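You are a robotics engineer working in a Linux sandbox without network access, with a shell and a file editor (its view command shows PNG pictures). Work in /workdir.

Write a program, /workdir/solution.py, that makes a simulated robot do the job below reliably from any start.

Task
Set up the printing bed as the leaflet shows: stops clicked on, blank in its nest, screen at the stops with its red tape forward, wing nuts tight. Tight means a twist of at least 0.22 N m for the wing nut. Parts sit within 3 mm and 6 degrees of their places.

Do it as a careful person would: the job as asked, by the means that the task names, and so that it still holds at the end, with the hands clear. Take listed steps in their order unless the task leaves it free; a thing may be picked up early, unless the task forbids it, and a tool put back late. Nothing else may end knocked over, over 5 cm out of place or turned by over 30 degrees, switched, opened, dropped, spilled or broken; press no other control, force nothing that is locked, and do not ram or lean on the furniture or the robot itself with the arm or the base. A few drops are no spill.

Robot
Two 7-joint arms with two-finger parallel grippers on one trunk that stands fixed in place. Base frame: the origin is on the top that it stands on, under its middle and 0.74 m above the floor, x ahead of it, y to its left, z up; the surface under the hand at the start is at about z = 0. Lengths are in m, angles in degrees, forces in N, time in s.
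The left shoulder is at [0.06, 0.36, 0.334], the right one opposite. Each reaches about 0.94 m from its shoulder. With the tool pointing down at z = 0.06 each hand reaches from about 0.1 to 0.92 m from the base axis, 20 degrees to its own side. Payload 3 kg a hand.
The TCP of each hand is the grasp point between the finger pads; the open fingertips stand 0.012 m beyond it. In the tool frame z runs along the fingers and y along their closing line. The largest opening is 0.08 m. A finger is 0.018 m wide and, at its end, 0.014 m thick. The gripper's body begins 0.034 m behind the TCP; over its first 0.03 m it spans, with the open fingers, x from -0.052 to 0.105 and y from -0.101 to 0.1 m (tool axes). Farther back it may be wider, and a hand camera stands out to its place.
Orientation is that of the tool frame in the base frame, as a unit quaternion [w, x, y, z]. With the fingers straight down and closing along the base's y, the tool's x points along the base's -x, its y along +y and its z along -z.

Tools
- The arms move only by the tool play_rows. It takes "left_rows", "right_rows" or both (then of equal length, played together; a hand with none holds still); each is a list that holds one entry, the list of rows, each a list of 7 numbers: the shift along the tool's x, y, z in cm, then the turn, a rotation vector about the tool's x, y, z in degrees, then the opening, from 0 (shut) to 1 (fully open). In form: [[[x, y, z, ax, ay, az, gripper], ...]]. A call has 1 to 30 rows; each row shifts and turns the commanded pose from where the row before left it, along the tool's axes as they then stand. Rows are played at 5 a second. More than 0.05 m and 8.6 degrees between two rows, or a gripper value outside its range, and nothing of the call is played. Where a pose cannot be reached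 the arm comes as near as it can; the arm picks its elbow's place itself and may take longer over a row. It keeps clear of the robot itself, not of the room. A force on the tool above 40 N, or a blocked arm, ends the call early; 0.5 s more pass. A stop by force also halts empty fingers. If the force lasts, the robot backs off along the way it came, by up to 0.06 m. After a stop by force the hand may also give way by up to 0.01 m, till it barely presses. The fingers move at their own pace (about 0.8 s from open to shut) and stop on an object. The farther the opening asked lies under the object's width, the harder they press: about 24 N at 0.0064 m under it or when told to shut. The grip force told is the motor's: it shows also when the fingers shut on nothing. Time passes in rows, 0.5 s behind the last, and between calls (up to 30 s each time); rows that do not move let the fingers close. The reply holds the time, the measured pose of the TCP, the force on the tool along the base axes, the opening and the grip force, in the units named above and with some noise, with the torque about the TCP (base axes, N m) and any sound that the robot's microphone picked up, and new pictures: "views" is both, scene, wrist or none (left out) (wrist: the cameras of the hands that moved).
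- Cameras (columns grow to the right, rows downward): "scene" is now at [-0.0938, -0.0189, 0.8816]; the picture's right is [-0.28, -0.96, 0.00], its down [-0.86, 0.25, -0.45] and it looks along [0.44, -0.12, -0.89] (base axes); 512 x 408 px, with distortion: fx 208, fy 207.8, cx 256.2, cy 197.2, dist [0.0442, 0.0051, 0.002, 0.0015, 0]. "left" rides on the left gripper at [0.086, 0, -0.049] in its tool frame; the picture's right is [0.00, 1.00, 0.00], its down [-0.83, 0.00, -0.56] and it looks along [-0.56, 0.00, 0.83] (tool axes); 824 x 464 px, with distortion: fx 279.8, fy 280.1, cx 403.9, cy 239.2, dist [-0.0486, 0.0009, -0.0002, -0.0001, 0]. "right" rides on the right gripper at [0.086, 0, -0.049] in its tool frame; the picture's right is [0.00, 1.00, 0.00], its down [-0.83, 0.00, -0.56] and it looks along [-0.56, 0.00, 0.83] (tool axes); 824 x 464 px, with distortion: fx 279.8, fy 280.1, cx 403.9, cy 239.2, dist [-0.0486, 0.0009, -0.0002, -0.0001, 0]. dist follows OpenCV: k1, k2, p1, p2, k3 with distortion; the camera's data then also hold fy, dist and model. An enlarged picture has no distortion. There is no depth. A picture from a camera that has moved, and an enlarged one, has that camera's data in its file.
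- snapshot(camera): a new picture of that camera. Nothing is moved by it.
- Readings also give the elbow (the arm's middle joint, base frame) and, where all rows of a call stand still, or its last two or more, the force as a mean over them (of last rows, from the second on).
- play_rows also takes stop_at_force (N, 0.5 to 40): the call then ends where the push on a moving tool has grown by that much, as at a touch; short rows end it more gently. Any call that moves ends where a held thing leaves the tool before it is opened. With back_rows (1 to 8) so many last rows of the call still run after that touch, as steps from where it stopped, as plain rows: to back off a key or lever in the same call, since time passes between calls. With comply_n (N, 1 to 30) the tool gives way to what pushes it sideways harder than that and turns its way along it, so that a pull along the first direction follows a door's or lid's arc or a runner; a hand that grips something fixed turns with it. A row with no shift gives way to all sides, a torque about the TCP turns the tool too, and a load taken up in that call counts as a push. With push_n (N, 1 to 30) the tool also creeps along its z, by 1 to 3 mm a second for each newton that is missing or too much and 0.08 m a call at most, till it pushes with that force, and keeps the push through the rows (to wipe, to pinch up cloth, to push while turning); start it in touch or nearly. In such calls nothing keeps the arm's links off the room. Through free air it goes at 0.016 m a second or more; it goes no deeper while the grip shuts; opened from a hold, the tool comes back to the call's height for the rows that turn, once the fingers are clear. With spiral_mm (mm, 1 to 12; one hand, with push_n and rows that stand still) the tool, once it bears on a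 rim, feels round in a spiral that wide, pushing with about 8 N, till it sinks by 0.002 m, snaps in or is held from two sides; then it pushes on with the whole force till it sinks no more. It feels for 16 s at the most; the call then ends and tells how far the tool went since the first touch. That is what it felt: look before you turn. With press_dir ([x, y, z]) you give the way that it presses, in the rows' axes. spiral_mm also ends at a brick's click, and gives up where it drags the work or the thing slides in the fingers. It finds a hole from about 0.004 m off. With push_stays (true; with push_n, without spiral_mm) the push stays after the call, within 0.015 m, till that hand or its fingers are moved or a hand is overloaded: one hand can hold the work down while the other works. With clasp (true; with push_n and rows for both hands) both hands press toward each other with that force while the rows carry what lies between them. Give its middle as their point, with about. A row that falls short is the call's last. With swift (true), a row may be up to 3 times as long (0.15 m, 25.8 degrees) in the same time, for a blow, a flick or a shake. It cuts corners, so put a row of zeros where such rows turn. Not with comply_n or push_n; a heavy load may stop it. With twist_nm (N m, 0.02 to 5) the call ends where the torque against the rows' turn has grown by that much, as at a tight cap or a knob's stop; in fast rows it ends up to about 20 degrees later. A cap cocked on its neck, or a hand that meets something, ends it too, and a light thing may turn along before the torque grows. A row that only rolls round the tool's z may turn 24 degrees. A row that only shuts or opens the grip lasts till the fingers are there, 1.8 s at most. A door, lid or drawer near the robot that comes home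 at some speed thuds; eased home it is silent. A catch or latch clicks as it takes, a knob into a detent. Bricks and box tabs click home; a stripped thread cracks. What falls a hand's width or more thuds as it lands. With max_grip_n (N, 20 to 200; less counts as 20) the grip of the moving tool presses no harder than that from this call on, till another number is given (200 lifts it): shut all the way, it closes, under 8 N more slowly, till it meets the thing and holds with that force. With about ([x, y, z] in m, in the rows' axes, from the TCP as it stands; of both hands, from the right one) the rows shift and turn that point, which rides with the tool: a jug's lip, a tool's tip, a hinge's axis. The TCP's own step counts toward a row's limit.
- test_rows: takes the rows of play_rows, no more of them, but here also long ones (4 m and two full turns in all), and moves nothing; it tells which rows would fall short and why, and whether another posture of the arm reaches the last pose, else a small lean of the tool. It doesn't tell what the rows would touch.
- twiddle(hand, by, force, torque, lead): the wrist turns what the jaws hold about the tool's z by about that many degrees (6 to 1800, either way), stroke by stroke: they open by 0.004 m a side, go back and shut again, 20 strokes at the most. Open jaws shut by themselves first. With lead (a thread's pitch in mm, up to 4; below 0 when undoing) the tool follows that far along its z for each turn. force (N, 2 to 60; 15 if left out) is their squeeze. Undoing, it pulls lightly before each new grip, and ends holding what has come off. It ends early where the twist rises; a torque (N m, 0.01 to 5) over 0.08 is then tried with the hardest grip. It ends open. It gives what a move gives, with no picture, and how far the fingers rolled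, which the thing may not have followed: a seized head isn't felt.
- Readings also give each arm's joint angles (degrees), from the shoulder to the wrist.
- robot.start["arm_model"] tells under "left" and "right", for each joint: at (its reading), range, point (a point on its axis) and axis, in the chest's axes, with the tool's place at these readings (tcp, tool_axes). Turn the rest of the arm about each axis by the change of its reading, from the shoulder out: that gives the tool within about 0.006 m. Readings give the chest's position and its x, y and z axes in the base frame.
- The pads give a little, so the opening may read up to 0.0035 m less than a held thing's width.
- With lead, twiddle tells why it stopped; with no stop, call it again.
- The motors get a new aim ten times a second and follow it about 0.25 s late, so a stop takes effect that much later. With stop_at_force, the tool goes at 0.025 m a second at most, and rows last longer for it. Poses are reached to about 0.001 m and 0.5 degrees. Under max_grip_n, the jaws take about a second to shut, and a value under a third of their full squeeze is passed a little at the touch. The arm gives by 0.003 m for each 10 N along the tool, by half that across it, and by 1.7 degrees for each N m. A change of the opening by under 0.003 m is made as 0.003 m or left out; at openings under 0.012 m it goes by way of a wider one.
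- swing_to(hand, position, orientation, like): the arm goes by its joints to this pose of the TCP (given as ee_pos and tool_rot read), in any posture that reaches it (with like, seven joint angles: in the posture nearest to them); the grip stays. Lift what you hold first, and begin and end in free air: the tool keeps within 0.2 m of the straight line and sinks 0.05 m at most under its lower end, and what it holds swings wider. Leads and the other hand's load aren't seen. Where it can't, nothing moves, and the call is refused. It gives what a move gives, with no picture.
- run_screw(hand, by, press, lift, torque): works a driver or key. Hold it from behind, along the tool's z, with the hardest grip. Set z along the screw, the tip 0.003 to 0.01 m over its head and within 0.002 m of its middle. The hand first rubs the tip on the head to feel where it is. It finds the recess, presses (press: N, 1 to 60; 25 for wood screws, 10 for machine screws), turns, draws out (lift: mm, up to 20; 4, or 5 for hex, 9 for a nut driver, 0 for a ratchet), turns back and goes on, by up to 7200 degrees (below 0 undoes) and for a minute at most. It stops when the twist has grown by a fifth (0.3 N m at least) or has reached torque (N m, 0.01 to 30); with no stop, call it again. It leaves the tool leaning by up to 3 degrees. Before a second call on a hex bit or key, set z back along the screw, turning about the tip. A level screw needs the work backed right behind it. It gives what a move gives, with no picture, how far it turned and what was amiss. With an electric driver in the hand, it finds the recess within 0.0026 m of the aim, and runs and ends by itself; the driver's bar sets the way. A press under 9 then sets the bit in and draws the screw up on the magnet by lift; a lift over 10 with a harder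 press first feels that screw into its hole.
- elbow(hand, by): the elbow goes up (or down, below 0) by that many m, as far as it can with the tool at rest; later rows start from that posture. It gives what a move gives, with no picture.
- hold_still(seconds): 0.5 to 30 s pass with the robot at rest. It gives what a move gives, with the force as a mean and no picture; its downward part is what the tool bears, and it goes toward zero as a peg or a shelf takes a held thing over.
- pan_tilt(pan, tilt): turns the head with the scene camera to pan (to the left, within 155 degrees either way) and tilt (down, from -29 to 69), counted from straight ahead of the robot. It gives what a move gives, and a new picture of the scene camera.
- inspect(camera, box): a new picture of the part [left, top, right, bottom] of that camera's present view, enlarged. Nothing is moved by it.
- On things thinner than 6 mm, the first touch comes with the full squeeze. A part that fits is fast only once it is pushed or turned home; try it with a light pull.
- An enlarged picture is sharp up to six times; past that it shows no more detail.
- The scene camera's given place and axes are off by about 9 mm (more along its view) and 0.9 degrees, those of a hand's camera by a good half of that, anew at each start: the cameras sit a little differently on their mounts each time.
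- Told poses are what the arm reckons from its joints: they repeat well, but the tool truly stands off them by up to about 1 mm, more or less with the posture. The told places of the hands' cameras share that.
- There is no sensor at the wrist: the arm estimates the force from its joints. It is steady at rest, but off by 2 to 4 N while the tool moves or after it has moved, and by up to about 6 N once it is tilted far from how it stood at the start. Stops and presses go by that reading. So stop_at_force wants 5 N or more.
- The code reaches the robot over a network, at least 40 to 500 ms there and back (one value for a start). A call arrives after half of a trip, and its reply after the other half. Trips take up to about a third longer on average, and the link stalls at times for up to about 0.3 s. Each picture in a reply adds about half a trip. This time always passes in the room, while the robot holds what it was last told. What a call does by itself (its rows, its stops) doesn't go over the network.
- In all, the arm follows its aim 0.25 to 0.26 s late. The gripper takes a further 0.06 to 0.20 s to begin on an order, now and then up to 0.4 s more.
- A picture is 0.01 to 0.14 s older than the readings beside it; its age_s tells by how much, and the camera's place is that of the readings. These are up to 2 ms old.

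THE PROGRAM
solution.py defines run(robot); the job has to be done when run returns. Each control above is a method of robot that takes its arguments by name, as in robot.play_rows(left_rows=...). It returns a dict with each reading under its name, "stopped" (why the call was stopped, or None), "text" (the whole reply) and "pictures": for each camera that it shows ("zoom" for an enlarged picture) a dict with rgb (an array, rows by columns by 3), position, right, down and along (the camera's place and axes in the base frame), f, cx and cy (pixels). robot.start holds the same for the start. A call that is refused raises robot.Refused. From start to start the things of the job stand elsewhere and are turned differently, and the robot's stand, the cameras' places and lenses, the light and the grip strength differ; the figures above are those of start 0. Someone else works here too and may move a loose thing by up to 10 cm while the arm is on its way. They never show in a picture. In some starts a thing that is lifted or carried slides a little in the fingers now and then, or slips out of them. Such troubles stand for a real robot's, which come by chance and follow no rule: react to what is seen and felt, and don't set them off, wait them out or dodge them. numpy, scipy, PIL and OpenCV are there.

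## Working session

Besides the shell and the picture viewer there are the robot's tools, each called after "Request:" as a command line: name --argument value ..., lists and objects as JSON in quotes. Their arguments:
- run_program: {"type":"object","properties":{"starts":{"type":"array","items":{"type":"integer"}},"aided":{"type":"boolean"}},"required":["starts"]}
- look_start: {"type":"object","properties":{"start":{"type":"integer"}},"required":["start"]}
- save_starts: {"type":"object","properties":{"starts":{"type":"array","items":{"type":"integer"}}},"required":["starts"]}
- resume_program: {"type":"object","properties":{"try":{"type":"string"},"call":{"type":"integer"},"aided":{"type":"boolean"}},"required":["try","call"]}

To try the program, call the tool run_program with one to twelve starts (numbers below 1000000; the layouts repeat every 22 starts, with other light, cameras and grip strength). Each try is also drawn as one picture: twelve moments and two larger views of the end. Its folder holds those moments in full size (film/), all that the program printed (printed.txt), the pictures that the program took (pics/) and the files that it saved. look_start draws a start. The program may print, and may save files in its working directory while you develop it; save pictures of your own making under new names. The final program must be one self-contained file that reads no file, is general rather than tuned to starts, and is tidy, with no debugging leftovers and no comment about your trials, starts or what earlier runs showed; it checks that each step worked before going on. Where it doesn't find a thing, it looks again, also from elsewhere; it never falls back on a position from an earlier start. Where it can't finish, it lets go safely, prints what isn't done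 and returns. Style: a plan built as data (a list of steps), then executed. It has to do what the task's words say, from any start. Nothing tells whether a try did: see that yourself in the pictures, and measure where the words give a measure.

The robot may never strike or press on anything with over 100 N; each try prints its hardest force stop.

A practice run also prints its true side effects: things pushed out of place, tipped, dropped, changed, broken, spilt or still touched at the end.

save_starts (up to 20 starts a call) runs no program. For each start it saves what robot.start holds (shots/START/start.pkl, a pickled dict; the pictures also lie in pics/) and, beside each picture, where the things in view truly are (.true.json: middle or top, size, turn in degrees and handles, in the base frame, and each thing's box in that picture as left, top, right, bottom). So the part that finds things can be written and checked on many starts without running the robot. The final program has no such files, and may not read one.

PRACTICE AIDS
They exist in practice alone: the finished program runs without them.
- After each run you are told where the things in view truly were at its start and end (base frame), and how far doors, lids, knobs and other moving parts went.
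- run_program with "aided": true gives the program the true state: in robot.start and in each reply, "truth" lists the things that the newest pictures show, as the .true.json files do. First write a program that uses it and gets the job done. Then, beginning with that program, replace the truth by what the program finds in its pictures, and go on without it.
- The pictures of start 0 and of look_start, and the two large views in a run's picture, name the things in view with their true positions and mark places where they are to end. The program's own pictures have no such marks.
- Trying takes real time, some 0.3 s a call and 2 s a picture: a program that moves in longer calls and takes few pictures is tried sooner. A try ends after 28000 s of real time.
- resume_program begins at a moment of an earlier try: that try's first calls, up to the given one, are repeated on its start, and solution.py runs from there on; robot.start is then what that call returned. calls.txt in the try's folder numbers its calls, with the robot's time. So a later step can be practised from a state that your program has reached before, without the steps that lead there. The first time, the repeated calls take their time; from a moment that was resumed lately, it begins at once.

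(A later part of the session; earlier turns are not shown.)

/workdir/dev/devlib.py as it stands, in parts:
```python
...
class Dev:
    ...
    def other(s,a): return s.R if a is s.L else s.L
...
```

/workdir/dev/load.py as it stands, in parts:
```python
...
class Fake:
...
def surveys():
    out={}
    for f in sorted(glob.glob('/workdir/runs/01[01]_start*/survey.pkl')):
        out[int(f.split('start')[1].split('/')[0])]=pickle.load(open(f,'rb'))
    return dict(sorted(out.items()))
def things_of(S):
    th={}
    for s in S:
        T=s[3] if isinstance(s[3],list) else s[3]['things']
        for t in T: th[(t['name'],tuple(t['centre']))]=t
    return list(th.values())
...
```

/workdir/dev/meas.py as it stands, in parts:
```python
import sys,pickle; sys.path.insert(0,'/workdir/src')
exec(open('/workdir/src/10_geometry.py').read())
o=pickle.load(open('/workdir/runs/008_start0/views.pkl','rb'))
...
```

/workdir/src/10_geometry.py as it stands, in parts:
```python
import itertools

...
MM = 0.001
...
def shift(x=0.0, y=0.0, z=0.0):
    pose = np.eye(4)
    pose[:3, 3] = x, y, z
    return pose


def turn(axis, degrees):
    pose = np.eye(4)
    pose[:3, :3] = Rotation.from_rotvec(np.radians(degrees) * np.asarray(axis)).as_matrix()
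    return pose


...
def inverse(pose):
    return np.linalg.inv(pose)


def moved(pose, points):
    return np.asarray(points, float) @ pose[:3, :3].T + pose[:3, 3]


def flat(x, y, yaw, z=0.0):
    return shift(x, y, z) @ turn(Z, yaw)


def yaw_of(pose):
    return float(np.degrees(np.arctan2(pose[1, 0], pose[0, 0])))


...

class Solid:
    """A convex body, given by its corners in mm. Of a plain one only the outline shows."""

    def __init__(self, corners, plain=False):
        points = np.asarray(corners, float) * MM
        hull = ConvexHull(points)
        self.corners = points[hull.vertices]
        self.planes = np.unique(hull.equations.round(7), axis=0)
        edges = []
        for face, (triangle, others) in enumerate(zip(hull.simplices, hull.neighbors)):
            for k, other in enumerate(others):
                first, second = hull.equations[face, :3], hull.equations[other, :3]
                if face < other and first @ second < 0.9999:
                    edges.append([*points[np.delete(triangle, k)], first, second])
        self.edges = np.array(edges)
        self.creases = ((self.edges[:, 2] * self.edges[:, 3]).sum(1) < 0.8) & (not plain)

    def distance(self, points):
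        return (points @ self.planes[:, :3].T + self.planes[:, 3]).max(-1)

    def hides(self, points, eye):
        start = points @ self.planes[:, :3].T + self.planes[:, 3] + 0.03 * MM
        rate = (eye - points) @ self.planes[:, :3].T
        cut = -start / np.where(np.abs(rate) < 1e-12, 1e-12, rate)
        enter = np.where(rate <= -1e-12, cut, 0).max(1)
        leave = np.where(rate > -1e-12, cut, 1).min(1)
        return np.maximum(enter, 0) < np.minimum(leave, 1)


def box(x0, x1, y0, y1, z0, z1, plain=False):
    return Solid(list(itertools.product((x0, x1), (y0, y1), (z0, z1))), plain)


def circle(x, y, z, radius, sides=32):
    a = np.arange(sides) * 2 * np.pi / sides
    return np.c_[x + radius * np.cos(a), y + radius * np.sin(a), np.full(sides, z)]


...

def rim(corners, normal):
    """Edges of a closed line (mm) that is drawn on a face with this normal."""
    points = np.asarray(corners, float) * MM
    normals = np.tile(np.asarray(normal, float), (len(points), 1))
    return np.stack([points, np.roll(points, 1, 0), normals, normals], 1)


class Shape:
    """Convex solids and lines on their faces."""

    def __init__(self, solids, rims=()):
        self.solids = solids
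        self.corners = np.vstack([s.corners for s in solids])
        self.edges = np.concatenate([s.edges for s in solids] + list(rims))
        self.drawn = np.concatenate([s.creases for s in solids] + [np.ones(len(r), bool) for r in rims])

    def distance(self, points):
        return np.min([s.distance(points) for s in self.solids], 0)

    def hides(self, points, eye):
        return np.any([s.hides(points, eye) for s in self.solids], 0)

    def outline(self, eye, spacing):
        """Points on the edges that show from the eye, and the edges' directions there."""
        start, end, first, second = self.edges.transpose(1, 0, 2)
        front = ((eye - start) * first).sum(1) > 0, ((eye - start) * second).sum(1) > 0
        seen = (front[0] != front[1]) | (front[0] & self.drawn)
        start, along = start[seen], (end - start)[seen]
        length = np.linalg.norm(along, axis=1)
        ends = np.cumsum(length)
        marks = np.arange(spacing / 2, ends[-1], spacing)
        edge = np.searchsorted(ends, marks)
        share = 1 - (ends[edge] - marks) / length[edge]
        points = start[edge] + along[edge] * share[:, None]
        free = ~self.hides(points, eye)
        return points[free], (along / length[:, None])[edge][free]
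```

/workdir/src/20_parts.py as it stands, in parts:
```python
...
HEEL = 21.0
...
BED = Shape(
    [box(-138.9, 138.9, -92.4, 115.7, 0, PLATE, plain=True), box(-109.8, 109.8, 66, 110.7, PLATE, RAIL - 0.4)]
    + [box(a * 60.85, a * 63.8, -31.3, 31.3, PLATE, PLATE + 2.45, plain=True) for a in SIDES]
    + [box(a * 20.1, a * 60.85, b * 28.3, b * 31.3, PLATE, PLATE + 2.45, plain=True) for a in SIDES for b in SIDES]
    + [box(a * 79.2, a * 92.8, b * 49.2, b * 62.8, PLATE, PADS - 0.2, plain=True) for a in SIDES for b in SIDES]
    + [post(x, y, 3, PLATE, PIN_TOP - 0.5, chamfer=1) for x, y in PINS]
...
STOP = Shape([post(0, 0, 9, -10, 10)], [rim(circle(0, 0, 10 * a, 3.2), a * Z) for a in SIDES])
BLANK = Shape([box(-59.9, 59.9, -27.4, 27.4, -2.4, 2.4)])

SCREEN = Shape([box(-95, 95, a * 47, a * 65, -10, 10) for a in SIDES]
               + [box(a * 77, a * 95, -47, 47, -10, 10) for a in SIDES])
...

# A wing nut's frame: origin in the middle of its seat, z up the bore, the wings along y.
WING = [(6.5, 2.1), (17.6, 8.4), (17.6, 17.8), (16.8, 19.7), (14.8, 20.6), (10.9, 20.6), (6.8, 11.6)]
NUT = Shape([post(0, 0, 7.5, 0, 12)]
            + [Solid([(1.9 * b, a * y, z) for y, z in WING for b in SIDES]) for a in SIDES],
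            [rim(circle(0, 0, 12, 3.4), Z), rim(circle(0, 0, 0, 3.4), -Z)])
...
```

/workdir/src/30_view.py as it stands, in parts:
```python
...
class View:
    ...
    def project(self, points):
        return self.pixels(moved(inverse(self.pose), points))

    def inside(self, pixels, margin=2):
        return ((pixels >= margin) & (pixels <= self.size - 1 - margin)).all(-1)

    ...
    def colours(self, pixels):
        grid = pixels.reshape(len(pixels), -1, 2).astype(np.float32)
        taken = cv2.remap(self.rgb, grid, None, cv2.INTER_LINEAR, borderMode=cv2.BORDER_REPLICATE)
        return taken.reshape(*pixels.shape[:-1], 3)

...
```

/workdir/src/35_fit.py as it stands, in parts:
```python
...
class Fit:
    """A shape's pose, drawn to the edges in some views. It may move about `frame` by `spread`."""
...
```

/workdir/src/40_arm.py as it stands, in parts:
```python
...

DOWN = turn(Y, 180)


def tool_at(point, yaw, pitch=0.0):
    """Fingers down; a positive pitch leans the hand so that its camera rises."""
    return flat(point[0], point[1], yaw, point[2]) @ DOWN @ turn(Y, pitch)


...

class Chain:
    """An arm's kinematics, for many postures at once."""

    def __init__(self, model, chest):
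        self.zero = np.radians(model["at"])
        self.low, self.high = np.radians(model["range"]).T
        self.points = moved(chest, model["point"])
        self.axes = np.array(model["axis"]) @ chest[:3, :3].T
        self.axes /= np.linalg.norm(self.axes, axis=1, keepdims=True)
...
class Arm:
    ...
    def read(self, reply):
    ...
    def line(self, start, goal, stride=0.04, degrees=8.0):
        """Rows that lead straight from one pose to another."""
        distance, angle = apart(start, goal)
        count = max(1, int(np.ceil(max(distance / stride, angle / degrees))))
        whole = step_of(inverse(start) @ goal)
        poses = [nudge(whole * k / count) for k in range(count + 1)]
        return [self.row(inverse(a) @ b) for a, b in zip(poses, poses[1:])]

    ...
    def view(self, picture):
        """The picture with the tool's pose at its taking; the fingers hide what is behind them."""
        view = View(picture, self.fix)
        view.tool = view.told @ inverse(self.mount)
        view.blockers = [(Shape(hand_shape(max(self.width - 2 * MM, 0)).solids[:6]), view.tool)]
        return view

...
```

View /tmp/m.png

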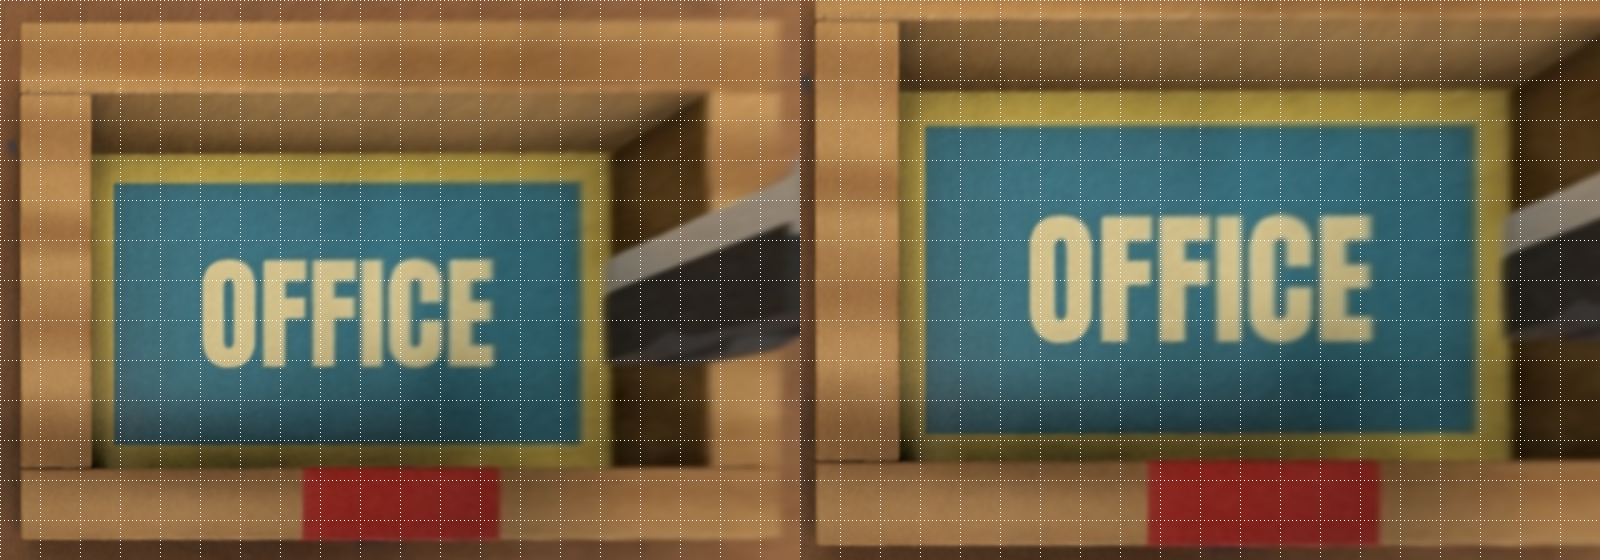

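```bash
cd /workdir; python3 - <<'EOF'
s=open('/workdir/src/10_geometry.py').read()
s=s.replace('''def rim(corners, normal):''','''def oblong(x0, x1, y0, y1, z):
    return [(x0, y0, z), (x1, y0, z), (x1, y1, z), (x0, y1, z)]


def rim(corners, normal):''')
s=s.replace('''    """Convex solids and lines on their faces."""

    def __init__(self, solids, rims=()):
        self.solids = solids
''','''    """Convex solids and lines on their faces."""

    def __init__(self, solids, rims=()):
        self.solids, self.rims = list(solids), list(rims)
''')
s=s.replace('''    def distance(self, points):
        return np.min([s.distance(points) for s in self.solids], 0)
''','''    def joined(self, other, pose):
        """This shape with another one on it."""
        solids = [Solid(moved(pose, s.corners) / MM, not s.creases.any()) for s in other.solids]
        rims = [np.concatenate([moved(pose, r[:, :2]), r[:, 2:] @ pose[:3, :3].T], 1) for r in other.rims]
        return Shape(self.solids + solids, self.rims + rims)

    def marked(self, line):
        """This shape with nothing drawn but the given line."""
        shape = Shape(self.solids, [line])
        shape.edges, shape.drawn = line, np.ones(len(line), bool)
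        return shape

    def distance(self, points):
        return np.min([s.distance(points) for s in self.solids], 0)
''')
s=s.replace('''        start, along = start[seen], (end - start)[seen]
''','''        if not seen.any():
            return np.zeros((0, 3)), np.zeros((0, 3))
        start, along = start[seen], (end - start)[seen]
''')
open('/workdir/src/10_geometry.py','w').write(s)
s=open('/workdir/src/20_parts.py').read()
a=s.index('SCREEN = Shape'); b=s.index("# A wing nut's frame")
s=s[:a]+'''TAPE = rim(oblong(-25, 25, -64.9, -47.1, 10), Z)
SCREEN = Shape([box(-95, 95, a * 47, a * 65, -10, 10) for a in SIDES]
               + [box(a * 77, a * 95, -47, 47, -10, 10) for a in SIDES]
               + [box(-80, 80, -50, 50, -9.9, -9.2, plain=True)],
               [rim(oblong(-69, 69, -38.5, 38.5, -9.2), Z), TAPE])

HEEL_HOLE = rim(circle(0, HEEL, 5, 3.5), Z)
STRAP = Shape([Solid(np.vstack([circle(9 * a, 27 * b, 5 * c, 3, 16)
                                for a in SIDES for b in SIDES for c in SIDES]), plain=True)],
              [rim(circle(0, 0, 5, 3.5), Z), HEEL_HOLE])

'''+s[b:]
open('/workdir/src/20_parts.py','w').write(s)
s=open('/workdir/src/40_arm.py').read()
a=s.index('DOWN = turn'); b=s.index('class Chain')
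tool=s[a:b]
s=s[:a]+s[b:]
open('/workdir/src/40_arm.py','w').write(s)
g=open('/workdir/src/10_geometry.py').read()
g=g.replace('class Solid:',tool+'class Solid:')
g=g.replace("DOWN = turn(Y, 180)\n\n\n","").replace("@ DOWN @ turn(Y, pitch)","@ turn(Y, 180 + pitch)")
open('/workdir/src/10_geometry.py','w').write(g)
EOF
cat > src/25_kinds.py <<'EOF'


# ---------------------------------------------------------------- how the parts lie, look and are held

def at(x, y, z):
    return shift(x * MM, y * MM, z * MM)


class Grasp(NamedTuple):
    """The tool's pose over a resting part, the width held and the opening on the way there."""
    tool: np.ndarray
    width: float
    gape: float
    use: str
    pitch: float
    cost: float


def pinches(x, y, tips, yaws, pitches, width, spare, use, put_pitch=None, cost=0.0):
    """Grasps whose lowest finger corner stands `tips` mm high, over the point x, y."""
    grasps = []
    for yaw, pitch in itertools.product(yaws, pitches):
        sine, cosine = np.sin(np.radians(pitch)), np.cos(np.radians(pitch))
        ahead = (12 * sine - 9 * np.sign(pitch) * cosine) * min(1.0, abs(pitch) / 45)
        tool = at(x, y, 0) @ turn(Z, yaw) @ tool_at(np.array([ahead, 0, tips + 12 * cosine + 9 * abs(sine)]) * MM, 0, pitch)
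        grasps.append(Grasp(tool, width * MM, (width + spare) * MM, use,
                            pitch if put_pitch is None else put_pitch, cost + abs(pitch) / 30))
    return grasps


class Lie(NamedTuple):
    """A way to rest: the part's pose on its support, the turn after which it looks the same, its grasps."""
    pose: np.ndarray
    period: float
    grasps: list


class Kind(NamedTuple):
    """`patch` is where its colour shows from above: half length, half width and height in mm."""
    name: str
    shape: Shape
    colour: str
    patch: tuple
    lies: list
    mark: Shape = None


ROUND = range(0, 360, 30)
TILTS = (0, -15, 15, 30, 42)

BEDS = Kind("bed", BED, "plate", (139, 104, 21), [Lie(np.eye(4), 360, [])])

STOPS = Kind("stop", STOP, "orange", (9, 9, 12), [
    Lie(at(0, 0, 10), 0, pinches(0, 0, 7.5, ROUND, [0], 18, 20, "fit")
        + pinches(0, 0, 4, ROUND, [35], 18, 20, "shunt")),
    Lie(at(0, 0, 9) @ turn(Y, 90), 180,
        pinches(0, 0, 1.5, (0, 180), [45], 18, 20, "right", put_pitch=-28)
        + pinches(0, 0, 1.5, (0, 180), [-28], 18, 20, "right", put_pitch=45)
        + pinches(0, 0, 2, (0, 90, 180, 270), [0, 30], 19, 20, "shunt"))])

BLANKS = Kind("blank", BLANK, "white", (60, 27.5, 17), [
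    Lie(at(0, 0, 2.5), 180, pinches(0, 0, 0.5, (0, 180), [0], 55, 22, "fit")
        + pinches(0, 0, 0.5, (0, 180), [-15, 20, 40], 55, 22, "shunt"))])

SCREENS = Kind("screen", SCREEN, "blue", (69, 38.5, 1), [
    Lie(at(0, 0, 10), 180, pinches(0, -56, 3.5, (0, 180), (0, -15, 15, 30), 18, 22, "fit")
        + pinches(0, 56, 3.5, (0, 180), (0, 25), 18, 22, "shunt"))], SCREEN.marked(TAPE))

STRAPS = Kind("strap", STRAP, "black", (12, 30, 8), [
    Lie(at(0, 0, 5), 180, pinches(0, 0, 2, (90, 270), (0, -15, 15, 30), 24, 22, "fit")
        + pinches(0, 0, 1.5, (90, 270), [42], 24, 22, "shunt")
        + pinches(0, 0, 2, (0, 180), (0, 30), 60, 18, "shunt"))], STRAP.marked(HEEL_HOLE))

NUTS = Kind("wing nut", NUT, "metal", (12, 12, 9), [
    Lie(np.eye(4), 180, pinches(0, 0, 3.5, (90, 270), [0], 15, 22, "fit")
        + pinches(0, 0, 6, (0, 180), (0, 35), 36, 20, "shunt")
        + pinches(0, 0, 2, (90, 270), [35], 15, 22, "shunt")),
    Lie(at(-10.5, 0, 7.5) @ turn(Y, 90), 360,
        pinches(2.5, 0, 1.5, [0], [45, 38], 36, 20, "right", put_pitch=-27)
        + pinches(2.5, 0, 1.5, [180], [-27], 36, 20, "right", put_pitch=43, cost=0.5)
        + pinches(2.5, 0, 1.5, (0, 180), TILTS, 36, 20, "shunt")
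        + pinches(-2, 0, 2, (90, 270), (0, 20, 40), 18, 22, "shunt", cost=2))])

PARTS = (SCREENS, BLANKS, STRAPS, STOPS, NUTS)


class Thing:
    """A part that rests somewhere; `frame` stands under it on its support."""

    def __init__(self, kind, lie, frame, quality=0.0):
        self.kind, self.lie, self.frame, self.quality = kind, lie, frame, quality

    @property
    def pose(self):
        return self.frame @ self.lie.pose

    @property
    def corners(self):
        return moved(self.pose, self.kind.shape.corners)

    def distance(self, point):
        return float(np.linalg.norm(self.frame[:2, 3] - point[:2]))
EOF
sed -i 's/^import itertools$/import itertools\nfrom typing import NamedTuple/' src/10_geometry.py
cat > src/36_find.py <<'EOF'


# ---------------------------------------------------------------- finding things by their colour

CELL = 2 * MM


def ramp(values, low, high):
    return np.clip((values - low) / (high - low), 0, 1)


def tones(rgb):
    """Warmth, greenness and lightness, as logarithms."""
    red, green, blue = np.moveaxis(np.log(rgb + 8), -1, 0)
    return np.stack([(red - blue) / 2, green - (red + blue) / 2, green], -1)


def bench_tone(view):
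    pixels = tones(view.rgb[::4, ::4]).reshape(-1, 3)
    warmth = np.percentile(pixels[:, 0], 80)
    return np.median(pixels[np.abs(pixels[:, 0] - warmth) < 0.09], 0)


def evidence(colour, tone):
    """How well tones, taken against the bench's, suit a colour."""
    warm, green, light = np.moveaxis(tone, -1, 0)
    grey = ramp(warm, -0.1, -0.2) * ramp(warm, -0.54, -0.44)
    return {
        "plate": lambda: grey * ramp(green, 0.015, 0.045) * ramp(light, -0.6, -0.3),
        "blue": lambda: ramp(warm, -0.42, -0.54),
        "white": lambda: grey * ramp(light, 0.25, 0.5) * ramp(green, 0.07, 0.04),
        "black": lambda: grey * ramp(light, 0.1, -0.15) * ramp(green, 0.06, 0.03),
        "orange": lambda: ramp(warm, 0.05, 0.13) * ramp(green, -0.25, -0.15),
        "metal": lambda: ramp(warm, -0.06, -0.16) * ramp(warm, -0.5, -0.42) * ramp(np.abs(green), 0.06, 0.035),
        "bench": lambda: ramp(np.abs(warm), 0.11, 0.07) * ramp(np.abs(green), 0.07, 0.045),
    }[colour]()


def ground(area, cell, z):
    """A level grid of points (x by y by 3) over the area x0, x1, y0, y1."""
    x, y = np.meshgrid(np.arange(*area[:2], cell), np.arange(*area[2:], cell), indexing="ij")
    return np.stack([x, y, np.full_like(x, z)], -1)


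def covered(view, bodies, margin):
    """The part of the picture that these bodies take up."""
    mask = np.zeros(view.rgb.shape[:2], np.uint8)
    for shape, pose in bodies:
        for solid in shape.solids:
            pixels = view.project(moved(pose, solid.corners))
            pixels = pixels[(np.abs(pixels) < 5000).all(1)]
            if len(pixels) > 2:
                cv2.fillConvexPoly(mask, cv2.convexHull(pixels.round().astype(np.int32)), 1)
    return cv2.dilate(mask, np.ones((2 * margin + 1,) * 2, np.uint8))


def from_above(view, points, colour, hidden):
    """A colour's evidence at the points, and which of them the view shows."""
    pixels = view.project(points)
    shown = view.inside(pixels)
    column, row = np.where(shown[..., None], pixels, 0).round().astype(int).transpose(2, 0, 1)
    shown &= hidden[row, column] == 0
    return evidence(colour, tones(view.colours(pixels)) - bench_tone(view)).astype(np.float32) * shown, shown


def stencil(kind, yaw):
    """Weights that reward the kind's patch of colour and punish that colour round it."""
    length, width = np.array(kind.patch[:2]) * MM
    reach = np.ceil((np.hypot(length, width) + 20 * MM) / CELL) * CELL
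    points = moved(turn(Z, -yaw), ground((-reach, reach + CELL / 2) * 2, CELL, 0))
    x, y = points[..., 0], points[..., 1]
    beyond = np.hypot(x, y) - length if length == width else np.maximum(np.abs(x) - length, np.abs(y) - width)
    inner, outer = beyond < 0, (beyond > 9 * MM) & (beyond < 18 * MM)
    if kind is BEDS:
        rail = (np.abs(x) < 105 * MM) & (np.abs(y - 76 * MM) < 18 * MM)
        inner, outer = inner & ~rail & ((np.abs(x) > 105 * MM) | (y < 40 * MM)), outer | rail
    return (inner / inner.sum() - outer / outer.sum()).astype(np.float32)


def sightings(view, kind, area, least=0.15):
    """Places in the area, best first, where the view shows a patch like this kind's: score, point, yaw."""
    points = ground(area, CELL, kind.patch[2] * MM)
    shade, _ = from_above(view, points, kind.colour, covered(view, view.blockers, 4))
    step = 360 if kind.patch[0] == kind.patch[1] else 7.5 if kind.patch[0] > 50 else 15
    yaws = np.arange(0, kind.lies[0].period or 360, step)
    scores = np.array([cv2.filter2D(shade, -1, stencil(kind, yaw), borderType=cv2.BORDER_CONSTANT) for yaw in yaws])
    best = scores.max(0)
    peaks = (best == ndimage.maximum_filter(best, int(2.4 * max(kind.patch[:2]) * MM / CELL))) & (best > least)
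    found = [(best[i, j], points[i, j], yaws[scores[:, i, j].argmax()]) for i, j in np.argwhere(peaks)]
    return sorted(found, key=lambda sighting: -sighting[0])


def settle(views, thing, reaches, others=(), sink=0.0):
    """The thing, drawn to its edges while it stays on its support or within about `sink` of it."""
    spread = np.array([0.02, 0.02, sink, 0, 0, 0.5 if thing.lie.period else 0])
    fit = Fit(views, thing.kind.shape, thing.pose, spread, reaches, thing.frame, others)
    return Thing(thing.kind, thing.lie, fit.pose @ inverse(thing.lie.pose), fit.quality)


def oriented(views, thing, others=()):
    """Of a thing and its half-turned twin, the one whose mark shows."""
    if thing.kind.mark is None:
        return thing
    twins = [thing, Thing(thing.kind, thing.lie, thing.frame @ turn(Z, 180), thing.quality)]
    return max(twins, key=lambda twin: Fit(views, thing.kind.mark, twin.pose, np.full(6, 1e-4), (0.6,), None, others).quality)


def recognise(view, kind, frames, others=()):
    """The best way in which a thing of this kind, resting at about one of the frames, explains the view."""
    guesses = []
    for frame, lie in itertools.product(frames, kind.lies):
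        yaws = range(0, lie.period or 1, 30) if kind.patch[0] == kind.patch[1] else [0]
        guesses += [Thing(kind, lie, frame @ turn(Z, yaw)) for yaw in yaws]
    size = max(kind.patch[:2]) / 10
    guesses = [settle([view], guess, (4 + size, 3 + size / 2, 2.5), others) for guess in guesses]
    guesses = sorted(guesses, key=lambda guess: -guess.quality)[:3]
    guesses = [settle([view], guess, (3, 2, 1.2, 0.8), others, sink=1.5 * MM) for guess in guesses]
    return oriented([view], max(guesses, key=lambda guess: guess.quality), others)
EOF
cat > dev/t_find.py <<'EOF'
exec(open('/workdir/dev/load.py').read())
N={'bed':'printing bed','stop':'register stop','blank':'sign blank','screen':'printing screen','strap':'clamp strap','wing nut':'wing nut'}
R={}
for n,S in surveys().items():
    T=things_of(S); rb=Fake(n); arms={k:Arm(rb,k) for k in ('left','right')}
    bed=[t for t in T if t['name']=='printing bed'][0]['centre']
    area=(0.03,0.65,bed[1]-0.62,bed[1]+0.58)
    views=[arms[a].view(p) for a,p,_,_ in S]
    for kind in (BEDS,*PARTS):
        t0=time.time(); true=[np.array(t['centre']) for t in T if t['name']==N[kind.name]]; best=[0]*len(true); false=[]
        for v in views:
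            for sc,p,yaw in sightings(v,kind,area,0.1):
                d=[np.linalg.norm(p[:2]-c[:2]) for c in true]
                if min(d)<0.02: best[np.argmin(d)]=max(best[np.argmin(d)],sc)
                else:
                    near=min(T,key=lambda t:np.linalg.norm(p[:2]-t['centre'][:2])); false.append((round(float(sc),2),near['name'][:14],round(np.linalg.norm(p[:2]-near['centre'][:2]),2).item()))
        R.setdefault(kind.name,[]).append((n,np.round(best,2).tolist(),sorted(false,reverse=True)[:2],len(false),round(time.time()-t0,1)))
for k,r in R.items():
    print(k)
    for x in r: print('  ',*x)
EOF
python3 dev/t_find.py
```

```text
bed
   0 [0.949999988079071] [] 0 3.2
   1 [0.949999988079071] [] 0 3.0
   2 [0.9399999976158142] [] 0 1.8
   3 [0.949999988079071] [] 0 1.8
   4 [0.9300000071525574] [] 0 1.8
   5 [0.949999988079071] [] 0 1.8
   6 [0.949999988079071] [] 0 1.8
   7 [0.9599999785423279] [] 0 1.7
   9 [0.9599999785423279] [] 0 2.0
   10 [0.9599999785423279] [] 0 2.5
   12 [0.9599999785423279] [] 0 2.6
   15 [0.9399999976158142] [] 0 2.9
   19 [0.9599999785423279] [] 0 2.8
   20 [0.949999988079071] [] 0 1.7
screen
   0 [0.6499999761581421] [(0.43, 'printing scree', 0.3), (0.43, 'printing scree', 0.3)] 50 1.3
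   1 [0.6100000143051147] [(0.38, 'printing scree', 0.32), (0.38, 'printing scree', 0.32)] 338 1.3
   2 [0.6000000238418579] [(0.47, 'printing scree', 0.02), (0.47, 'printing scree', 0.02)] 52 0.9
   3 [0.6100000143051147] [(0.36, 'printing scree', 0.32), (0.36, 'printing scree', 0.32)] 88 0.9
   4 [0.6200000047683716] [(0.5, 'printing scree', 0.03), (0.5, 'printing scree', 0.03)] 506 1.0
   5 [0.6100000143051147] [(0.36, 'printing scree', 0.27), (0.36, 'printing scree', 0.27)] 509 1.0
   6 [0.5899999737739563] [(0.42, 'printing scree', 0.35), (0.38, 'printing scree', 0.38)] 60 0.9
   7 [0.6000000238418579] [(0.39, 'printing scree', 0.3), (0.39, 'printing scree', 0.3)] 567 1.0
   9 [0.5899999737739563] [(0.42, 'printing scree', 0.34), (0.42, 'printing scree', 0.33)] 34 1.3
   10 [0.6000000238418579] [(0.4, 'printing scree', 0.31), (0.4, 'printing scree', 0.31)] 63 1.3
   12 [0.6399999856948853] [(0.37, 'printing scree', 0.3), (0.37, 'printing scree', 0.3)] 50 1.3
   15 [0.6399999856948853] [(0.42, 'printing scree', 0.31), (0.42, 'printing scree', 0.31)] 535 1.5
   19 [0.6299999952316284] [(0.47, 'printing scree', 0.3), (0.47, 'printing scree', 0.29)] 587 1.0
   20 [0.6000000238418579] [(0.4, 'printing scree', 0.23), (0.4, 'printing scree', 0.22)] 48 1.0
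blank
   0 [0.9800000190734863] [(0.81, 'wing nut', 0.18), (0.8, 'wing nut', 0.17)] 72 0.9
   1 [1.0] [(0.77, 'wing nut', 0.18), (0.71, 'register stop', 0.12)] 42 0.9
   2 [0.9700000286102295] [(0.81, 'clamp strap', 0.08), (0.78, 'wing nut', 0.09)] 299 0.9
   3 [0.9900000095367432] [(0.78, 'clamp strap', 0.12), (0.74, 'printing leafl', 0.08)] 57 0.8
   4 [1.0] [(0.83, 'wing nut', 0.14), (0.81, 'wing nut', 0.12)] 42 0.8
   5 [0.9599999785423279] [(0.77, 'clamp strap', 0.15), (0.77, 'clamp strap', 0.15)] 81 0.8
   6 [1.0] [(0.91, 'printing leafl', 0.16), (0.78, 'wing nut', 0.1)] 56 0.8
   7 [0.9800000190734863] [(0.85, 'printing leafl', 0.12), (0.67, 'printing leafl', 0.09)] 39 0.8
   9 [0.9900000095367432] [(0.81, 'wing nut', 0.11), (0.8, 'printing leafl', 0.06)] 112 1.1
   10 [0.9800000190734863] [(0.96, 'printing leafl', 0.16), (0.78, 'wing nut', 0.1)] 54 1.6
   12 [0.9800000190734863] [(0.77, 'wing nut', 0.15), (0.71, 'printing leafl', 0.1)] 328 1.2
   15 [0.9599999785423279] [(0.76, 'wing nut', 0.14), (0.72, 'printing leafl', 0.11)] 43 1.3
   19 [1.0] [(0.83, 'wing nut', 0.25), (0.75, 'wing nut', 0.24)] 147 0.8
   20 [0.9800000190734863] [(0.71, 'wing nut', 0.17), (0.68, 'register stop', 0.07)] 834 0.8
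strap
   0 [0.9200000166893005, 0.8999999761581421] [(0.78, 'printing scree', 0.2), (0.58, 'clamp strap', 0.19)] 18 0.6
   1 [0.9399999976158142, 0.8999999761581421] [(0.88, 'printing scree', 0.2), (0.71, 'printing scree', 0.19)] 20 0.5
   2 [0.9200000166893005, 0.8999999761581421] [(0.92, 'printing scree', 0.21), (0.75, 'printing scree', 0.22)] 49 0.6
   3 [0.949999988079071, 0.9100000262260437] [(0.86, 'printing scree', 0.21), (0.73, 'printing scree', 0.19)] 22 0.6
   4 [0.9599999785423279, 0.9399999976158142] [(0.77, 'printing scree', 0.2), (0.47, 'printing scree', 0.19)] 19 0.6
   5 [0.8899999856948853, 0.8899999856948853] [(0.75, 'printing scree', 0.18), (0.54, 'printing scree', 0.17)] 18 0.6
   6 [0.9800000190734863, 0.8899999856948853] [(0.71, 'printing scree', 0.25), (0.71, 'printing leafl', 0.14)] 24 0.5
   7 [0.8899999856948853, 0.9100000262260437] [(0.86, 'printing scree', 0.23), (0.7, 'printing scree', 0.2)] 75 0.6
   9 [0.949999988079071, 0.9399999976158142] [(0.76, 'printing scree', 0.24), (0.49, 'printing scree', 0.24)] 20 0.8
   10 [0.9100000262260437, 0.9300000071525574] [(0.85, 'printing scree', 0.2), (0.66, 'printing scree', 0.18)] 18 0.9
   12 [0.949999988079071, 0.8399999737739563] [(0.68, 'printing scree', 0.22), (0.6, 'printing scree', 0.22)] 22 0.9
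   15 [0.9300000071525574, 0.8999999761581421] [(0.9, 'clamp strap', 0.11), (0.86, 'clamp strap', 0.15)] 22 0.9
   19 [0.949999988079071, 0.9300000071525574] [(0.68, 'printing scree', 0.2), (0.49, 'printing leafl', 0.07)] 24 0.5
   20 [0.9300000071525574, 0.9100000262260437] [(0.89, 'printing scree', 0.11), (0.78, 'printing scree', 0.12)] 25 0.6
stop
   0 [1.0, 1.0, 1.0] [(0.83, 'register stop', 0.02), (0.76, 'printing scree', 0.08)] 27 0.1
   1 [1.0, 1.0, 1.0] [(0.83, 'register stop', 0.03), (0.53, 'printing scree', 0.1)] 22 0.1
   2 [1.0, 1.0, 1.0] [(0.83, 'register stop', 0.02), (0.64, 'wing nut', 0.1)] 43 0.1
   3 [1.0, 1.0, 1.0] [(0.77, 'wing nut', 0.06), (0.67, 'printing scree', 0.07)] 33 0.1
   4 [1.0, 1.0, 1.0] [(0.6, 'printing scree', 0.09), (0.51, 'printing scree', 0.09)] 22 0.1
   5 [1.0, 1.0, 1.0] [(0.84, 'register stop', 0.03), (0.6, 'wing nut', 0.11)] 31 0.1
   6 [1.0, 1.0, 1.0] [(0.83, 'register stop', 0.03), (0.75, 'printing scree', 0.09)] 39 0.1
   7 [1.0, 1.0, 1.0] [(0.82, 'register stop', 0.03), (0.56, 'printing scree', 0.29)] 35 0.1
   9 [1.0, 1.0, 1.0] [(0.82, 'register stop', 0.03), (0.46, 'printing scree', 0.08)] 25 0.2
   10 [1.0, 1.0, 1.0] [(0.84, 'register stop', 0.02), (0.74, 'printing scree', 0.1)] 29 0.3
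   12 [1.0, 1.0, 1.0] [(0.76, 'wing nut', 0.1), (0.67, 'printing scree', 0.09)] 31 0.2
   15 [1.0, 1.0, 1.0] [(0.83, 'register stop', 0.03), (0.83, 'register stop', 0.02)] 39 0.2
   19 [1.0, 1.0, 1.0] [(0.84, 'register stop', 0.03), (0.72, 'printing scree', 0.06)] 42 0.1
   20 [1.0, 1.0, 1.0] [(0.64, 'wing nut', 0.08), (0.56, 'printing scree', 0.09)] 23 0.1
wing nut
   0 [0.8299999833106995, 0.8500000238418579] [(0.85, 'clamp strap', 0.02), (0.84, 'clamp strap', 0.02)] 223 0.1
   1 [0.8799999952316284, 0.949999988079071] [(0.83, 'printing leafl', 0.23), (0.83, 'clamp strap', 0.02)] 323 0.1
   2 [0.8600000143051147, 0.949999988079071] [(0.84, 'clamp strap', 0.01), (0.82, 'sign blank', 0.24)] 228 0.1
   3 [0.8999999761581421, 0.8799999952316284] [(0.85, 'clamp strap', 0.01), (0.84, 'clamp strap', 0.01)] 219 0.1
   4 [0.8399999737739563, 0.8700000047683716] [(0.84, 'clamp strap', 0.02), (0.83, 'printing scree', 0.25)] 249 0.1
   5 [0.8500000238418579, 0.9200000166893005] [(0.85, 'clamp strap', 0.01), (0.84, 'clamp strap', 0.02)] 199 0.1
   6 [0.9399999976158142, 0.8100000023841858] [(0.84, 'clamp strap', 0.03), (0.84, 'clamp strap', 0.02)] 215 0.1
   7 [0.8500000238418579, 0.9300000071525574] [(0.84, 'clamp strap', 0.02), (0.84, 'clamp strap', 0.01)] 210 0.1
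   9 [0.8999999761581421, 0.8600000143051147] [(0.84, 'clamp strap', 0.02), (0.83, 'printing scree', 0.29)] 257 0.2
   10 [0.8700000047683716, 0.8999999761581421] [(0.81, 'printing scree', 0.24), (0.81, 'clamp strap', 0.01)] 222 0.2
   12 [0.9599999785423279, 0.9399999976158142] [(0.86, 'clamp strap', 0.01), (0.86, 'clamp strap', 0.01)] 225 0.2
   15 [0.8100000023841858, 0.9300000071525574] [(0.85, 'clamp strap', 0.02), (0.85, 'clamp strap', 0.01)] 244 0.2
   19 [0.9300000071525574, 0.9700000286102295] [(0.84, 'clamp strap', 0.02), (0.83, 'printing scree', 0.26)] 252 0.1
   20 [0.8899999856948853, 0.9200000166893005] [(0.91, 'clamp strap', 0.01), (0.84, 'printing scree', 0.18)] 265 0.1
```

```bash
cd /workdir; python3 - <<'EOF'
s=open('/workdir/src/36_find.py').read()
a=s.index('def from_above'); b=s.index('def settle')
s=s[:a]+'''def from_above(view, points, known):
    """The tones at the points, taken against the bench's, and which points show beside the known bodies."""
    pixels = view.project(points)
    shown = view.inside(pixels)
    column, row = np.where(shown[..., None], pixels, 0).round().astype(int).transpose(2, 0, 1)
    shown &= covered(view, [*view.blockers, *known], 4)[row, column] == 0
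    return tones(view.colours(pixels)) - bench_tone(view), shown


def stencil(kind, yaw):
    """Weights over the kind's patch of colour and over a band round it."""
    length, width = np.array(kind.patch[:2]) * MM
    reach = np.ceil((np.hypot(length, width) + 20 * MM) / CELL) * CELL
    points = moved(turn(Z, -yaw), ground((-reach, reach + CELL / 2) * 2, CELL, 0))
    x, y = points[..., 0], points[..., 1]
    beyond = np.hypot(x, y) - length if length == width else np.maximum(np.abs(x) - length, np.abs(y) - width)
    inner, outer = beyond < 0, (beyond > 9 * MM) & (beyond < 18 * MM)
    if kind is BEDS:
        rail = (np.abs(x) < 105 * MM) & (np.abs(y - 76 * MM) < 18 * MM)
        inner, outer = inner & ~rail & ((np.abs(x) > 105 * MM) | (y < 40 * MM)), outer | rail
    return np.float32(inner / inner.sum()), np.float32(outer / outer.sum())


def sightings(view, kind, area, least, known=()):
    """Places in the area, best first, where the view shows a patch like this kind's: score, point, yaw."""
    points = ground(area, CELL, kind.patch[2] * MM)
    tone, shown = from_above(view, points, known)
    shade = np.float32(evidence(kind.colour, tone) * shown)
    stray = np.float32(shade + 0.35 * (1 - evidence("bench", tone) * shown))
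    step = 360 if kind.patch[0] == kind.patch[1] else 7.5 if kind.patch[0] > 50 else 15
    yaws = np.arange(0, kind.lies[0].period or 360, step)
    scores = np.array([cv2.filter2D(shade, -1, inner) - cv2.filter2D(stray, -1, outer)
                       for inner, outer in (stencil(kind, yaw) for yaw in yaws)])
    best, found = ndimage.gaussian_filter(scores.max(0), 0.7), []
    while best.max() > least and len(found) < 8:
        place = np.unravel_index(best.argmax(), best.shape)
        found.append((best[place], points[place], yaws[scores[:, place[0], place[1]].argmax()]))
        best[np.linalg.norm(points - points[place], axis=2) < (min(kind.patch[:2]) + 12) * MM] = -1
    return found


'''+s[b:]
open('/workdir/src/36_find.py','w').write(s)
EOF
cat > dev/t_find.py <<'EOF'
exec(open('/workdir/dev/load.py').read())
N={'bed':'printing bed','stop':'register stop','blank':'sign blank','screen':'printing screen','strap':'clamp strap','wing nut':'wing nut'}
R={}
for n,S in surveys().items():
    T=things_of(S); rb=Fake(n); arms={k:Arm(rb,k) for k in ('left','right')}
    bed=[t for t in T if t['name']=='printing bed'][0]['centre']
    area=(0.03,0.65,bed[1]-0.62,bed[1]+0.58)
    views=[arms[a].view(p) for a,p,_,_ in S]; known=[]
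    for kind in (BEDS,*PARTS):
        t0=time.time(); true=[t for t in T if t['name']==N[kind.name]]; best=[None]*len(true); false=[]
        for v in views:
            for sc,p,yaw in sightings(v,kind,area,0.3,known):
                d=[np.linalg.norm(p[:2]-c['centre'][:2]) for c in true]
                fr=flat(p[0],p[1],yaw,0.012 if kind is BLANKS else 0)@shift(y=-0.012*(kind is BEDS))
                th=recognise(v,kind,[fr])
                if min(d)<0.03:
                    k=np.argmin(d)
                    if best[k] is None or sc>best[k][0]: best[k]=(sc,th)
                else: false.append((round(float(sc),2),round(th.quality,2)))
        row=[]
        for b,t in zip(best,true):
            if b is None: row.append(None); continue
            th=b[1]; known.append((kind.shape,th.pose))
            dy=(yaw_of(th.frame)-t['yaw']+(90 if kind is NUTS else 0)+180)%360-180
            row.append(f"{b[0]:.2f}/q{th.quality:.2f}/d{th.distance(np.array(t['centre']))*1000:.0f}/y{0 if kind is STOPS else dy:.0f}/l{[l is th.lie for l in kind.lies].index(True)}")
        R.setdefault(kind.name,[]).append((n,*row,sorted(false,reverse=True)[:2],max([f[1] for f in false],default=0),len(false),round(time.time()-t0,1)))
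for k,r in R.items():
    print(k)
    for x in r: print('  ',*x)
EOF
python3 dev/t_find.py
```

```text
bed
   0 0.93/q0.76/d17/y-0/l0 [(0.42, 0.16), (0.42, 0.14)] 0.16 9 7.2
   1 0.94/q0.75/d13/y-0/l0 [(0.44, 0.15), (0.44, 0.15)] 0.15 9 6.3
   2 0.91/q0.73/d11/y-0/l0 [(0.41, 0.14), (0.41, 0.12)] 0.15 8 4.4
   3 0.93/q0.81/d6/y-0/l0 [(0.45, 0.19), (0.44, 0.17)] 0.19 9 4.8
   4 0.91/q0.76/d18/y0/l0 [(0.44, 0.18), (0.42, 0.12)] 0.18 7 4.6
   5 0.93/q0.72/d12/y0/l0 [(0.42, 0.17), (0.42, 0.15)] 0.17 8 4.5
   6 0.90/q0.79/d16/y-0/l0 [(0.43, 0.08), (0.41, 0.06)] 0.12 7 4.2
   7 0.92/q0.80/d18/y-0/l0 [(0.44, 0.13), (0.43, 0.16)] 0.16 9 4.0
   9 0.93/q0.66/d16/y0/l0 [(0.45, 0.14), (0.44, 0.08)] 0.14 8 3.7
   10 0.92/q0.71/d15/y-1/l0 [(0.45, 0.12), (0.43, 0.1)] 0.12 9 3.9
   12 0.93/q0.74/d13/y-0/l0 [(0.43, 0.17), (0.42, 0.12)] 0.17 8 3.8
   15 0.93/q0.77/d9/y-0/l0 [(0.43, 0.1), (0.42, 0.06)] 0.1 6 3.8
   19 0.94/q0.71/d6/y0/l0 [(0.4, 0.13), (0.4, 0.06)] 0.18 9 3.8
   20 0.93/q0.70/d11/y-0/l0 [(0.39, 0.09), (0.38, 0.09)] 0.11 6 3.7
screen
   0 0.37/q0.74/d0/y0/l0 [(0.42, 0.13)] 0.13 1 2.1
   1 0.34/q0.71/d2/y-0/l0 [(0.46, 0.19), (0.35, 0.15)] 0.19 2 2.1
   2 0.36/q0.72/d4/y0/l0 [(0.41, 0.16)] 0.16 1 2.2
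   3 0.36/q0.73/d8/y0/l0 [(0.48, 0.17), (0.42, 0.18)] 0.18 2 2.3
   4 0.31/q0.72/d8/y180/l0 [(0.42, 0.13)] 0.13 1 2.2
   5 None [(0.43, 0.25), (0.41, 0.12)] 0.25 2 2.1
   6 0.36/q0.75/d7/y0/l0 [(0.54, 0.23), (0.36, 0.11)] 0.23 2 2.2
   7 0.34/q0.72/d10/y-1/l0 [(0.46, 0.17), (0.38, 0.14)] 0.17 2 1.9
   9 0.33/q0.71/d8/y-0/l0 [(0.41, 0.15), (0.38, 0.19)] 0.19 2 1.8
   10 0.35/q0.71/d4/y-1/l0 [(0.51, 0.25), (0.38, 0.16)] 0.25 2 1.9
   12 0.39/q0.78/d5/y-0/l0 [(0.42, 0.11)] 0.11 1 1.8
   15 0.40/q0.76/d6/y1/l0 [(0.49, 0.19), (0.39, 0.16)] 0.19 2 1.9
   19 0.35/q0.78/d7/y-1/l0 [(0.43, 0.15), (0.35, 0.16)] 0.16 3 1.9
   20 None [(0.41, 0.13), (0.31, 0.2)] 0.2 2 1.8
blank
   0 0.97/q0.96/d6/y180/l0 [(0.65, 0.2), (0.61, 0.18)] 0.55 21 2.2
   1 0.99/q0.91/d4/y-180/l0 [(0.52, 0.12), (0.51, 0.21)] 0.62 19 2.2
   2 0.96/q0.91/d3/y-180/l0 [(0.63, 0.47), (0.54, 0.18)] 0.61 21 2.3
   3 0.98/q0.94/d7/y-180/l0 [(0.68, 0.6), (0.57, 0.26)] 0.6 21 2.4
   4 0.99/q0.76/d6/y180/l0 [(0.65, 0.16), (0.64, 0.22)] 0.52 21 2.3
   5 0.95/q0.97/d4/y-180/l0 [(0.59, 0.47), (0.52, 0.42)] 0.59 19 2.2
   6 0.99/q0.83/d5/y180/l0 [(0.6, 0.47), (0.59, 0.18)] 0.61 15 2.0
   7 0.97/q0.91/d5/y-180/l0 [(0.56, 0.62), (0.5, 0.49)] 0.62 17 1.9
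   9 0.98/q0.77/d11/y179/l0 [(0.62, 0.16), (0.55, 0.19)] 0.62 21 1.8
   10 0.97/q0.83/d6/y179/l0 [(0.6, 0.45), (0.58, 0.32)] 0.61 21 1.9
   12 0.97/q0.90/d4/y179/l0 [(0.56, 0.2), (0.53, 0.18)] 0.56 19 1.9
   15 0.95/q0.93/d7/y180/l0 [(0.55, 0.18), (0.54, 0.21)] 0.53 20 1.9
   19 0.98/q0.72/d10/y-179/l0 [(0.64, 0.19), (0.6, 0.2)] 0.61 21 1.9
   20 0.97/q0.88/d3/y180/l0 [(0.51, 0.17), (0.49, 0.42)] 0.55 20 1.8
strap
   0 0.90/q0.82/d7/y180/l0 0.88/q0.89/d6/y179/l0 [(0.63, 0.41), (0.44, 0.33)] 0.41 5 1.6
   1 0.92/q0.91/d5/y-0/l0 0.88/q0.88/d3/y-180/l0 [(0.63, 0.43), (0.57, 0.25)] 0.43 6 1.6
   2 0.90/q0.95/d2/y-1/l0 0.87/q0.78/d3/y179/l0 [(0.8, 0.47), (0.62, 0.28)] 0.47 5 1.7
   3 0.92/q0.92/d8/y-0/l0 0.89/q0.94/d9/y-0/l0 [(0.6, 0.44), (0.59, 0.3)] 0.49 10 1.7
   4 0.93/q0.92/d7/y-0/l0 0.93/q0.88/d8/y-180/l0 [(0.51, 0.35), (0.47, 0.27)] 0.53 6 1.7
   5 0.87/q0.89/d1/y1/l0 0.88/q0.85/d6/y1/l0 [(0.55, 0.36), (0.5, 0.39)] 0.39 4 1.5
   6 0.94/q0.82/d6/y-0/l0 0.87/q0.88/d2/y-180/l0 [(0.43, 0.39), (0.41, 0.39)] 0.46 8 1.5
   7 0.87/q0.94/d6/y0/l0 0.90/q0.73/d15/y179/l0 [(0.61, 0.4), (0.5, 0.34)] 0.51 7 1.4
   9 0.92/q0.83/d4/y-0/l0 0.93/q0.96/d15/y0/l0 [(0.55, 0.28), (0.47, 0.51)] 0.53 5 1.3
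   10 0.90/q0.80/d9/y-180/l0 0.91/q0.88/d3/y180/l0 [(0.63, 0.41), (0.54, 0.25)] 0.49 6 1.3
   12 0.92/q0.96/d4/y-0/l0 0.82/q0.83/d3/y-1/l0 [(0.53, 0.4), (0.44, 0.29)] 0.4 2 1.3
   15 0.90/q0.87/d6/y180/l0 0.87/q0.92/d9/y0/l0 [(0.71, 0.43), (0.63, 0.42)] 0.51 10 1.3
   19 0.91/q0.97/d11/y1/l0 0.90/q0.88/d9/y-179/l0 [(0.53, 0.39), (0.43, 0.57)] 0.57 5 1.3
   20 0.91/q0.93/d4/y0/l0 0.90/q0.81/d7/y-180/l0 [(0.72, 0.51), (0.6, 0.34)] 0.51 9 1.3
stop
   0 0.96/q0.88/d2/y0/l0 0.99/q0.86/d2/y0/l0 0.99/q0.87/d5/y0/l0 [] 0 0 0.8
   1 1.00/q0.87/d6/y0/l0 1.00/q0.87/d4/y0/l0 1.00/q0.89/d6/y0/l0 [(0.75, 0.54), (0.34, 0.45)] 0.54 2 0.7
   2 1.00/q0.84/d2/y0/l0 0.99/q0.82/d1/y0/l0 0.99/q0.87/d3/y0/l0 [] 0 0 0.8
   3 1.00/q0.82/d7/y0/l0 1.00/q0.82/d7/y0/l0 1.00/q0.79/d8/y0/l0 [] 0 0 0.7
   4 0.96/q0.92/d7/y0/l0 1.00/q0.88/d9/y0/l0 1.00/q0.83/d7/y0/l0 [] 0 0 0.8
   5 1.00/q0.88/d3/y0/l0 1.00/q0.82/d2/y0/l0 0.99/q0.84/d3/y0/l0 [(0.46, 0.51), (0.35, 0.61)] 0.61 3 0.8
   6 1.00/q0.91/d6/y0/l0 1.00/q0.86/d5/y0/l0 0.99/q0.89/d4/y0/l0 [] 0 0 0.7
   7 1.00/q0.90/d9/y0/l0 0.99/q0.87/d4/y0/l0 0.99/q0.93/d6/y0/l0 [(0.75, 0.47)] 0.47 1 0.7
   9 0.96/q0.86/d10/y0/l0 1.00/q0.80/d5/y0/l0 1.00/q0.89/d5/y0/l0 [] 0 0 0.6
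   10 0.99/q0.90/d3/y0/l0 0.98/q0.83/d4/y0/l0 0.99/q0.89/d4/y0/l0 [] 0 0 0.6
   12 1.00/q0.86/d4/y0/l0 0.99/q0.90/d6/y0/l0 0.99/q0.82/d3/y0/l0 [] 0 0 0.6
   15 0.99/q0.85/d7/y0/l0 1.00/q0.70/d2/y0/l0 1.00/q0.86/d7/y0/l0 [] 0 0 0.6
   19 1.00/q0.77/d8/y0/l0 0.99/q0.92/d9/y0/l0 1.00/q0.85/d6/y0/l0 [] 0 0 0.6
   20 0.98/q0.77/d12/y0/l0 0.99/q0.81/d10/y0/l0 0.99/q0.83/d10/y0/l0 [(0.52, 0.62), (0.32, 0.4)] 0.62 2 0.6
wing nut
   0 0.81/q0.58/d9/y-4/l1 0.83/q0.60/d11/y-1/l1 [(0.59, 0.36), (0.58, 0.27)] 0.43 18 2.9
   1 0.85/q0.75/d1/y-0/l1 0.84/q0.62/d6/y-4/l1 [(0.67, 0.45), (0.55, 0.39)] 0.57 18 2.8
   2 0.83/q0.66/d12/y-4/l1 0.92/q0.65/d15/y-1/l1 [(0.58, 0.42), (0.57, 0.39)] 0.51 18 2.9
   3 0.88/q0.61/d8/y1/l1 0.85/q0.56/d10/y-101/l1 [(0.57, 0.37), (0.57, 0.29)] 0.53 18 3.0
   4 0.81/q0.73/d8/y0/l1 0.83/q0.65/d13/y2/l1 [(0.57, 0.31), (0.54, 0.47)] 0.49 18 3.0
   5 0.82/q0.72/d8/y-0/l1 0.89/q0.62/d8/y-0/l1 [(0.56, 0.36), (0.54, 0.38)] 0.56 18 2.8
   6 0.91/q0.64/d7/y-3/l1 0.79/q0.63/d5/y3/l1 [(0.55, 0.39), (0.53, 0.41)] 0.42 18 2.6
   7 0.82/q0.74/d6/y-1/l1 0.90/q0.69/d6/y-3/l1 [(0.56, 0.41), (0.54, 0.31)] 0.49 18 2.3
   9 0.87/q0.63/d9/y1/l1 0.83/q0.60/d10/y-0/l1 [(0.56, 0.27), (0.53, 0.39)] 0.48 18 2.1
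   10 0.82/q0.58/d3/y-1/l1 0.87/q0.73/d5/y-2/l1 [(0.55, 0.37), (0.54, 0.35)] 0.48 18 2.1
   12 0.93/q0.54/d13/y-2/l1 0.93/q0.48/d15/y0/l1 [(0.59, 0.41), (0.57, 0.4)] 0.47 18 2.2
   15 0.79/q0.72/d6/y-1/l1 0.90/q0.65/d14/y-1/l1 [(0.64, 0.39), (0.57, 0.34)] 0.43 18 2.1
   19 0.89/q0.62/d12/y-2/l1 0.94/q0.56/d16/y-99/l1 [(0.59, 0.5), (0.56, 0.31)] 0.5 18 2.2
   20 0.86/q0.70/d4/y0/l1 0.89/q0.67/d7/y-0/l1 [(0.56, 0.36), (0.56, 0.27)] 0.43 18 2.2
```

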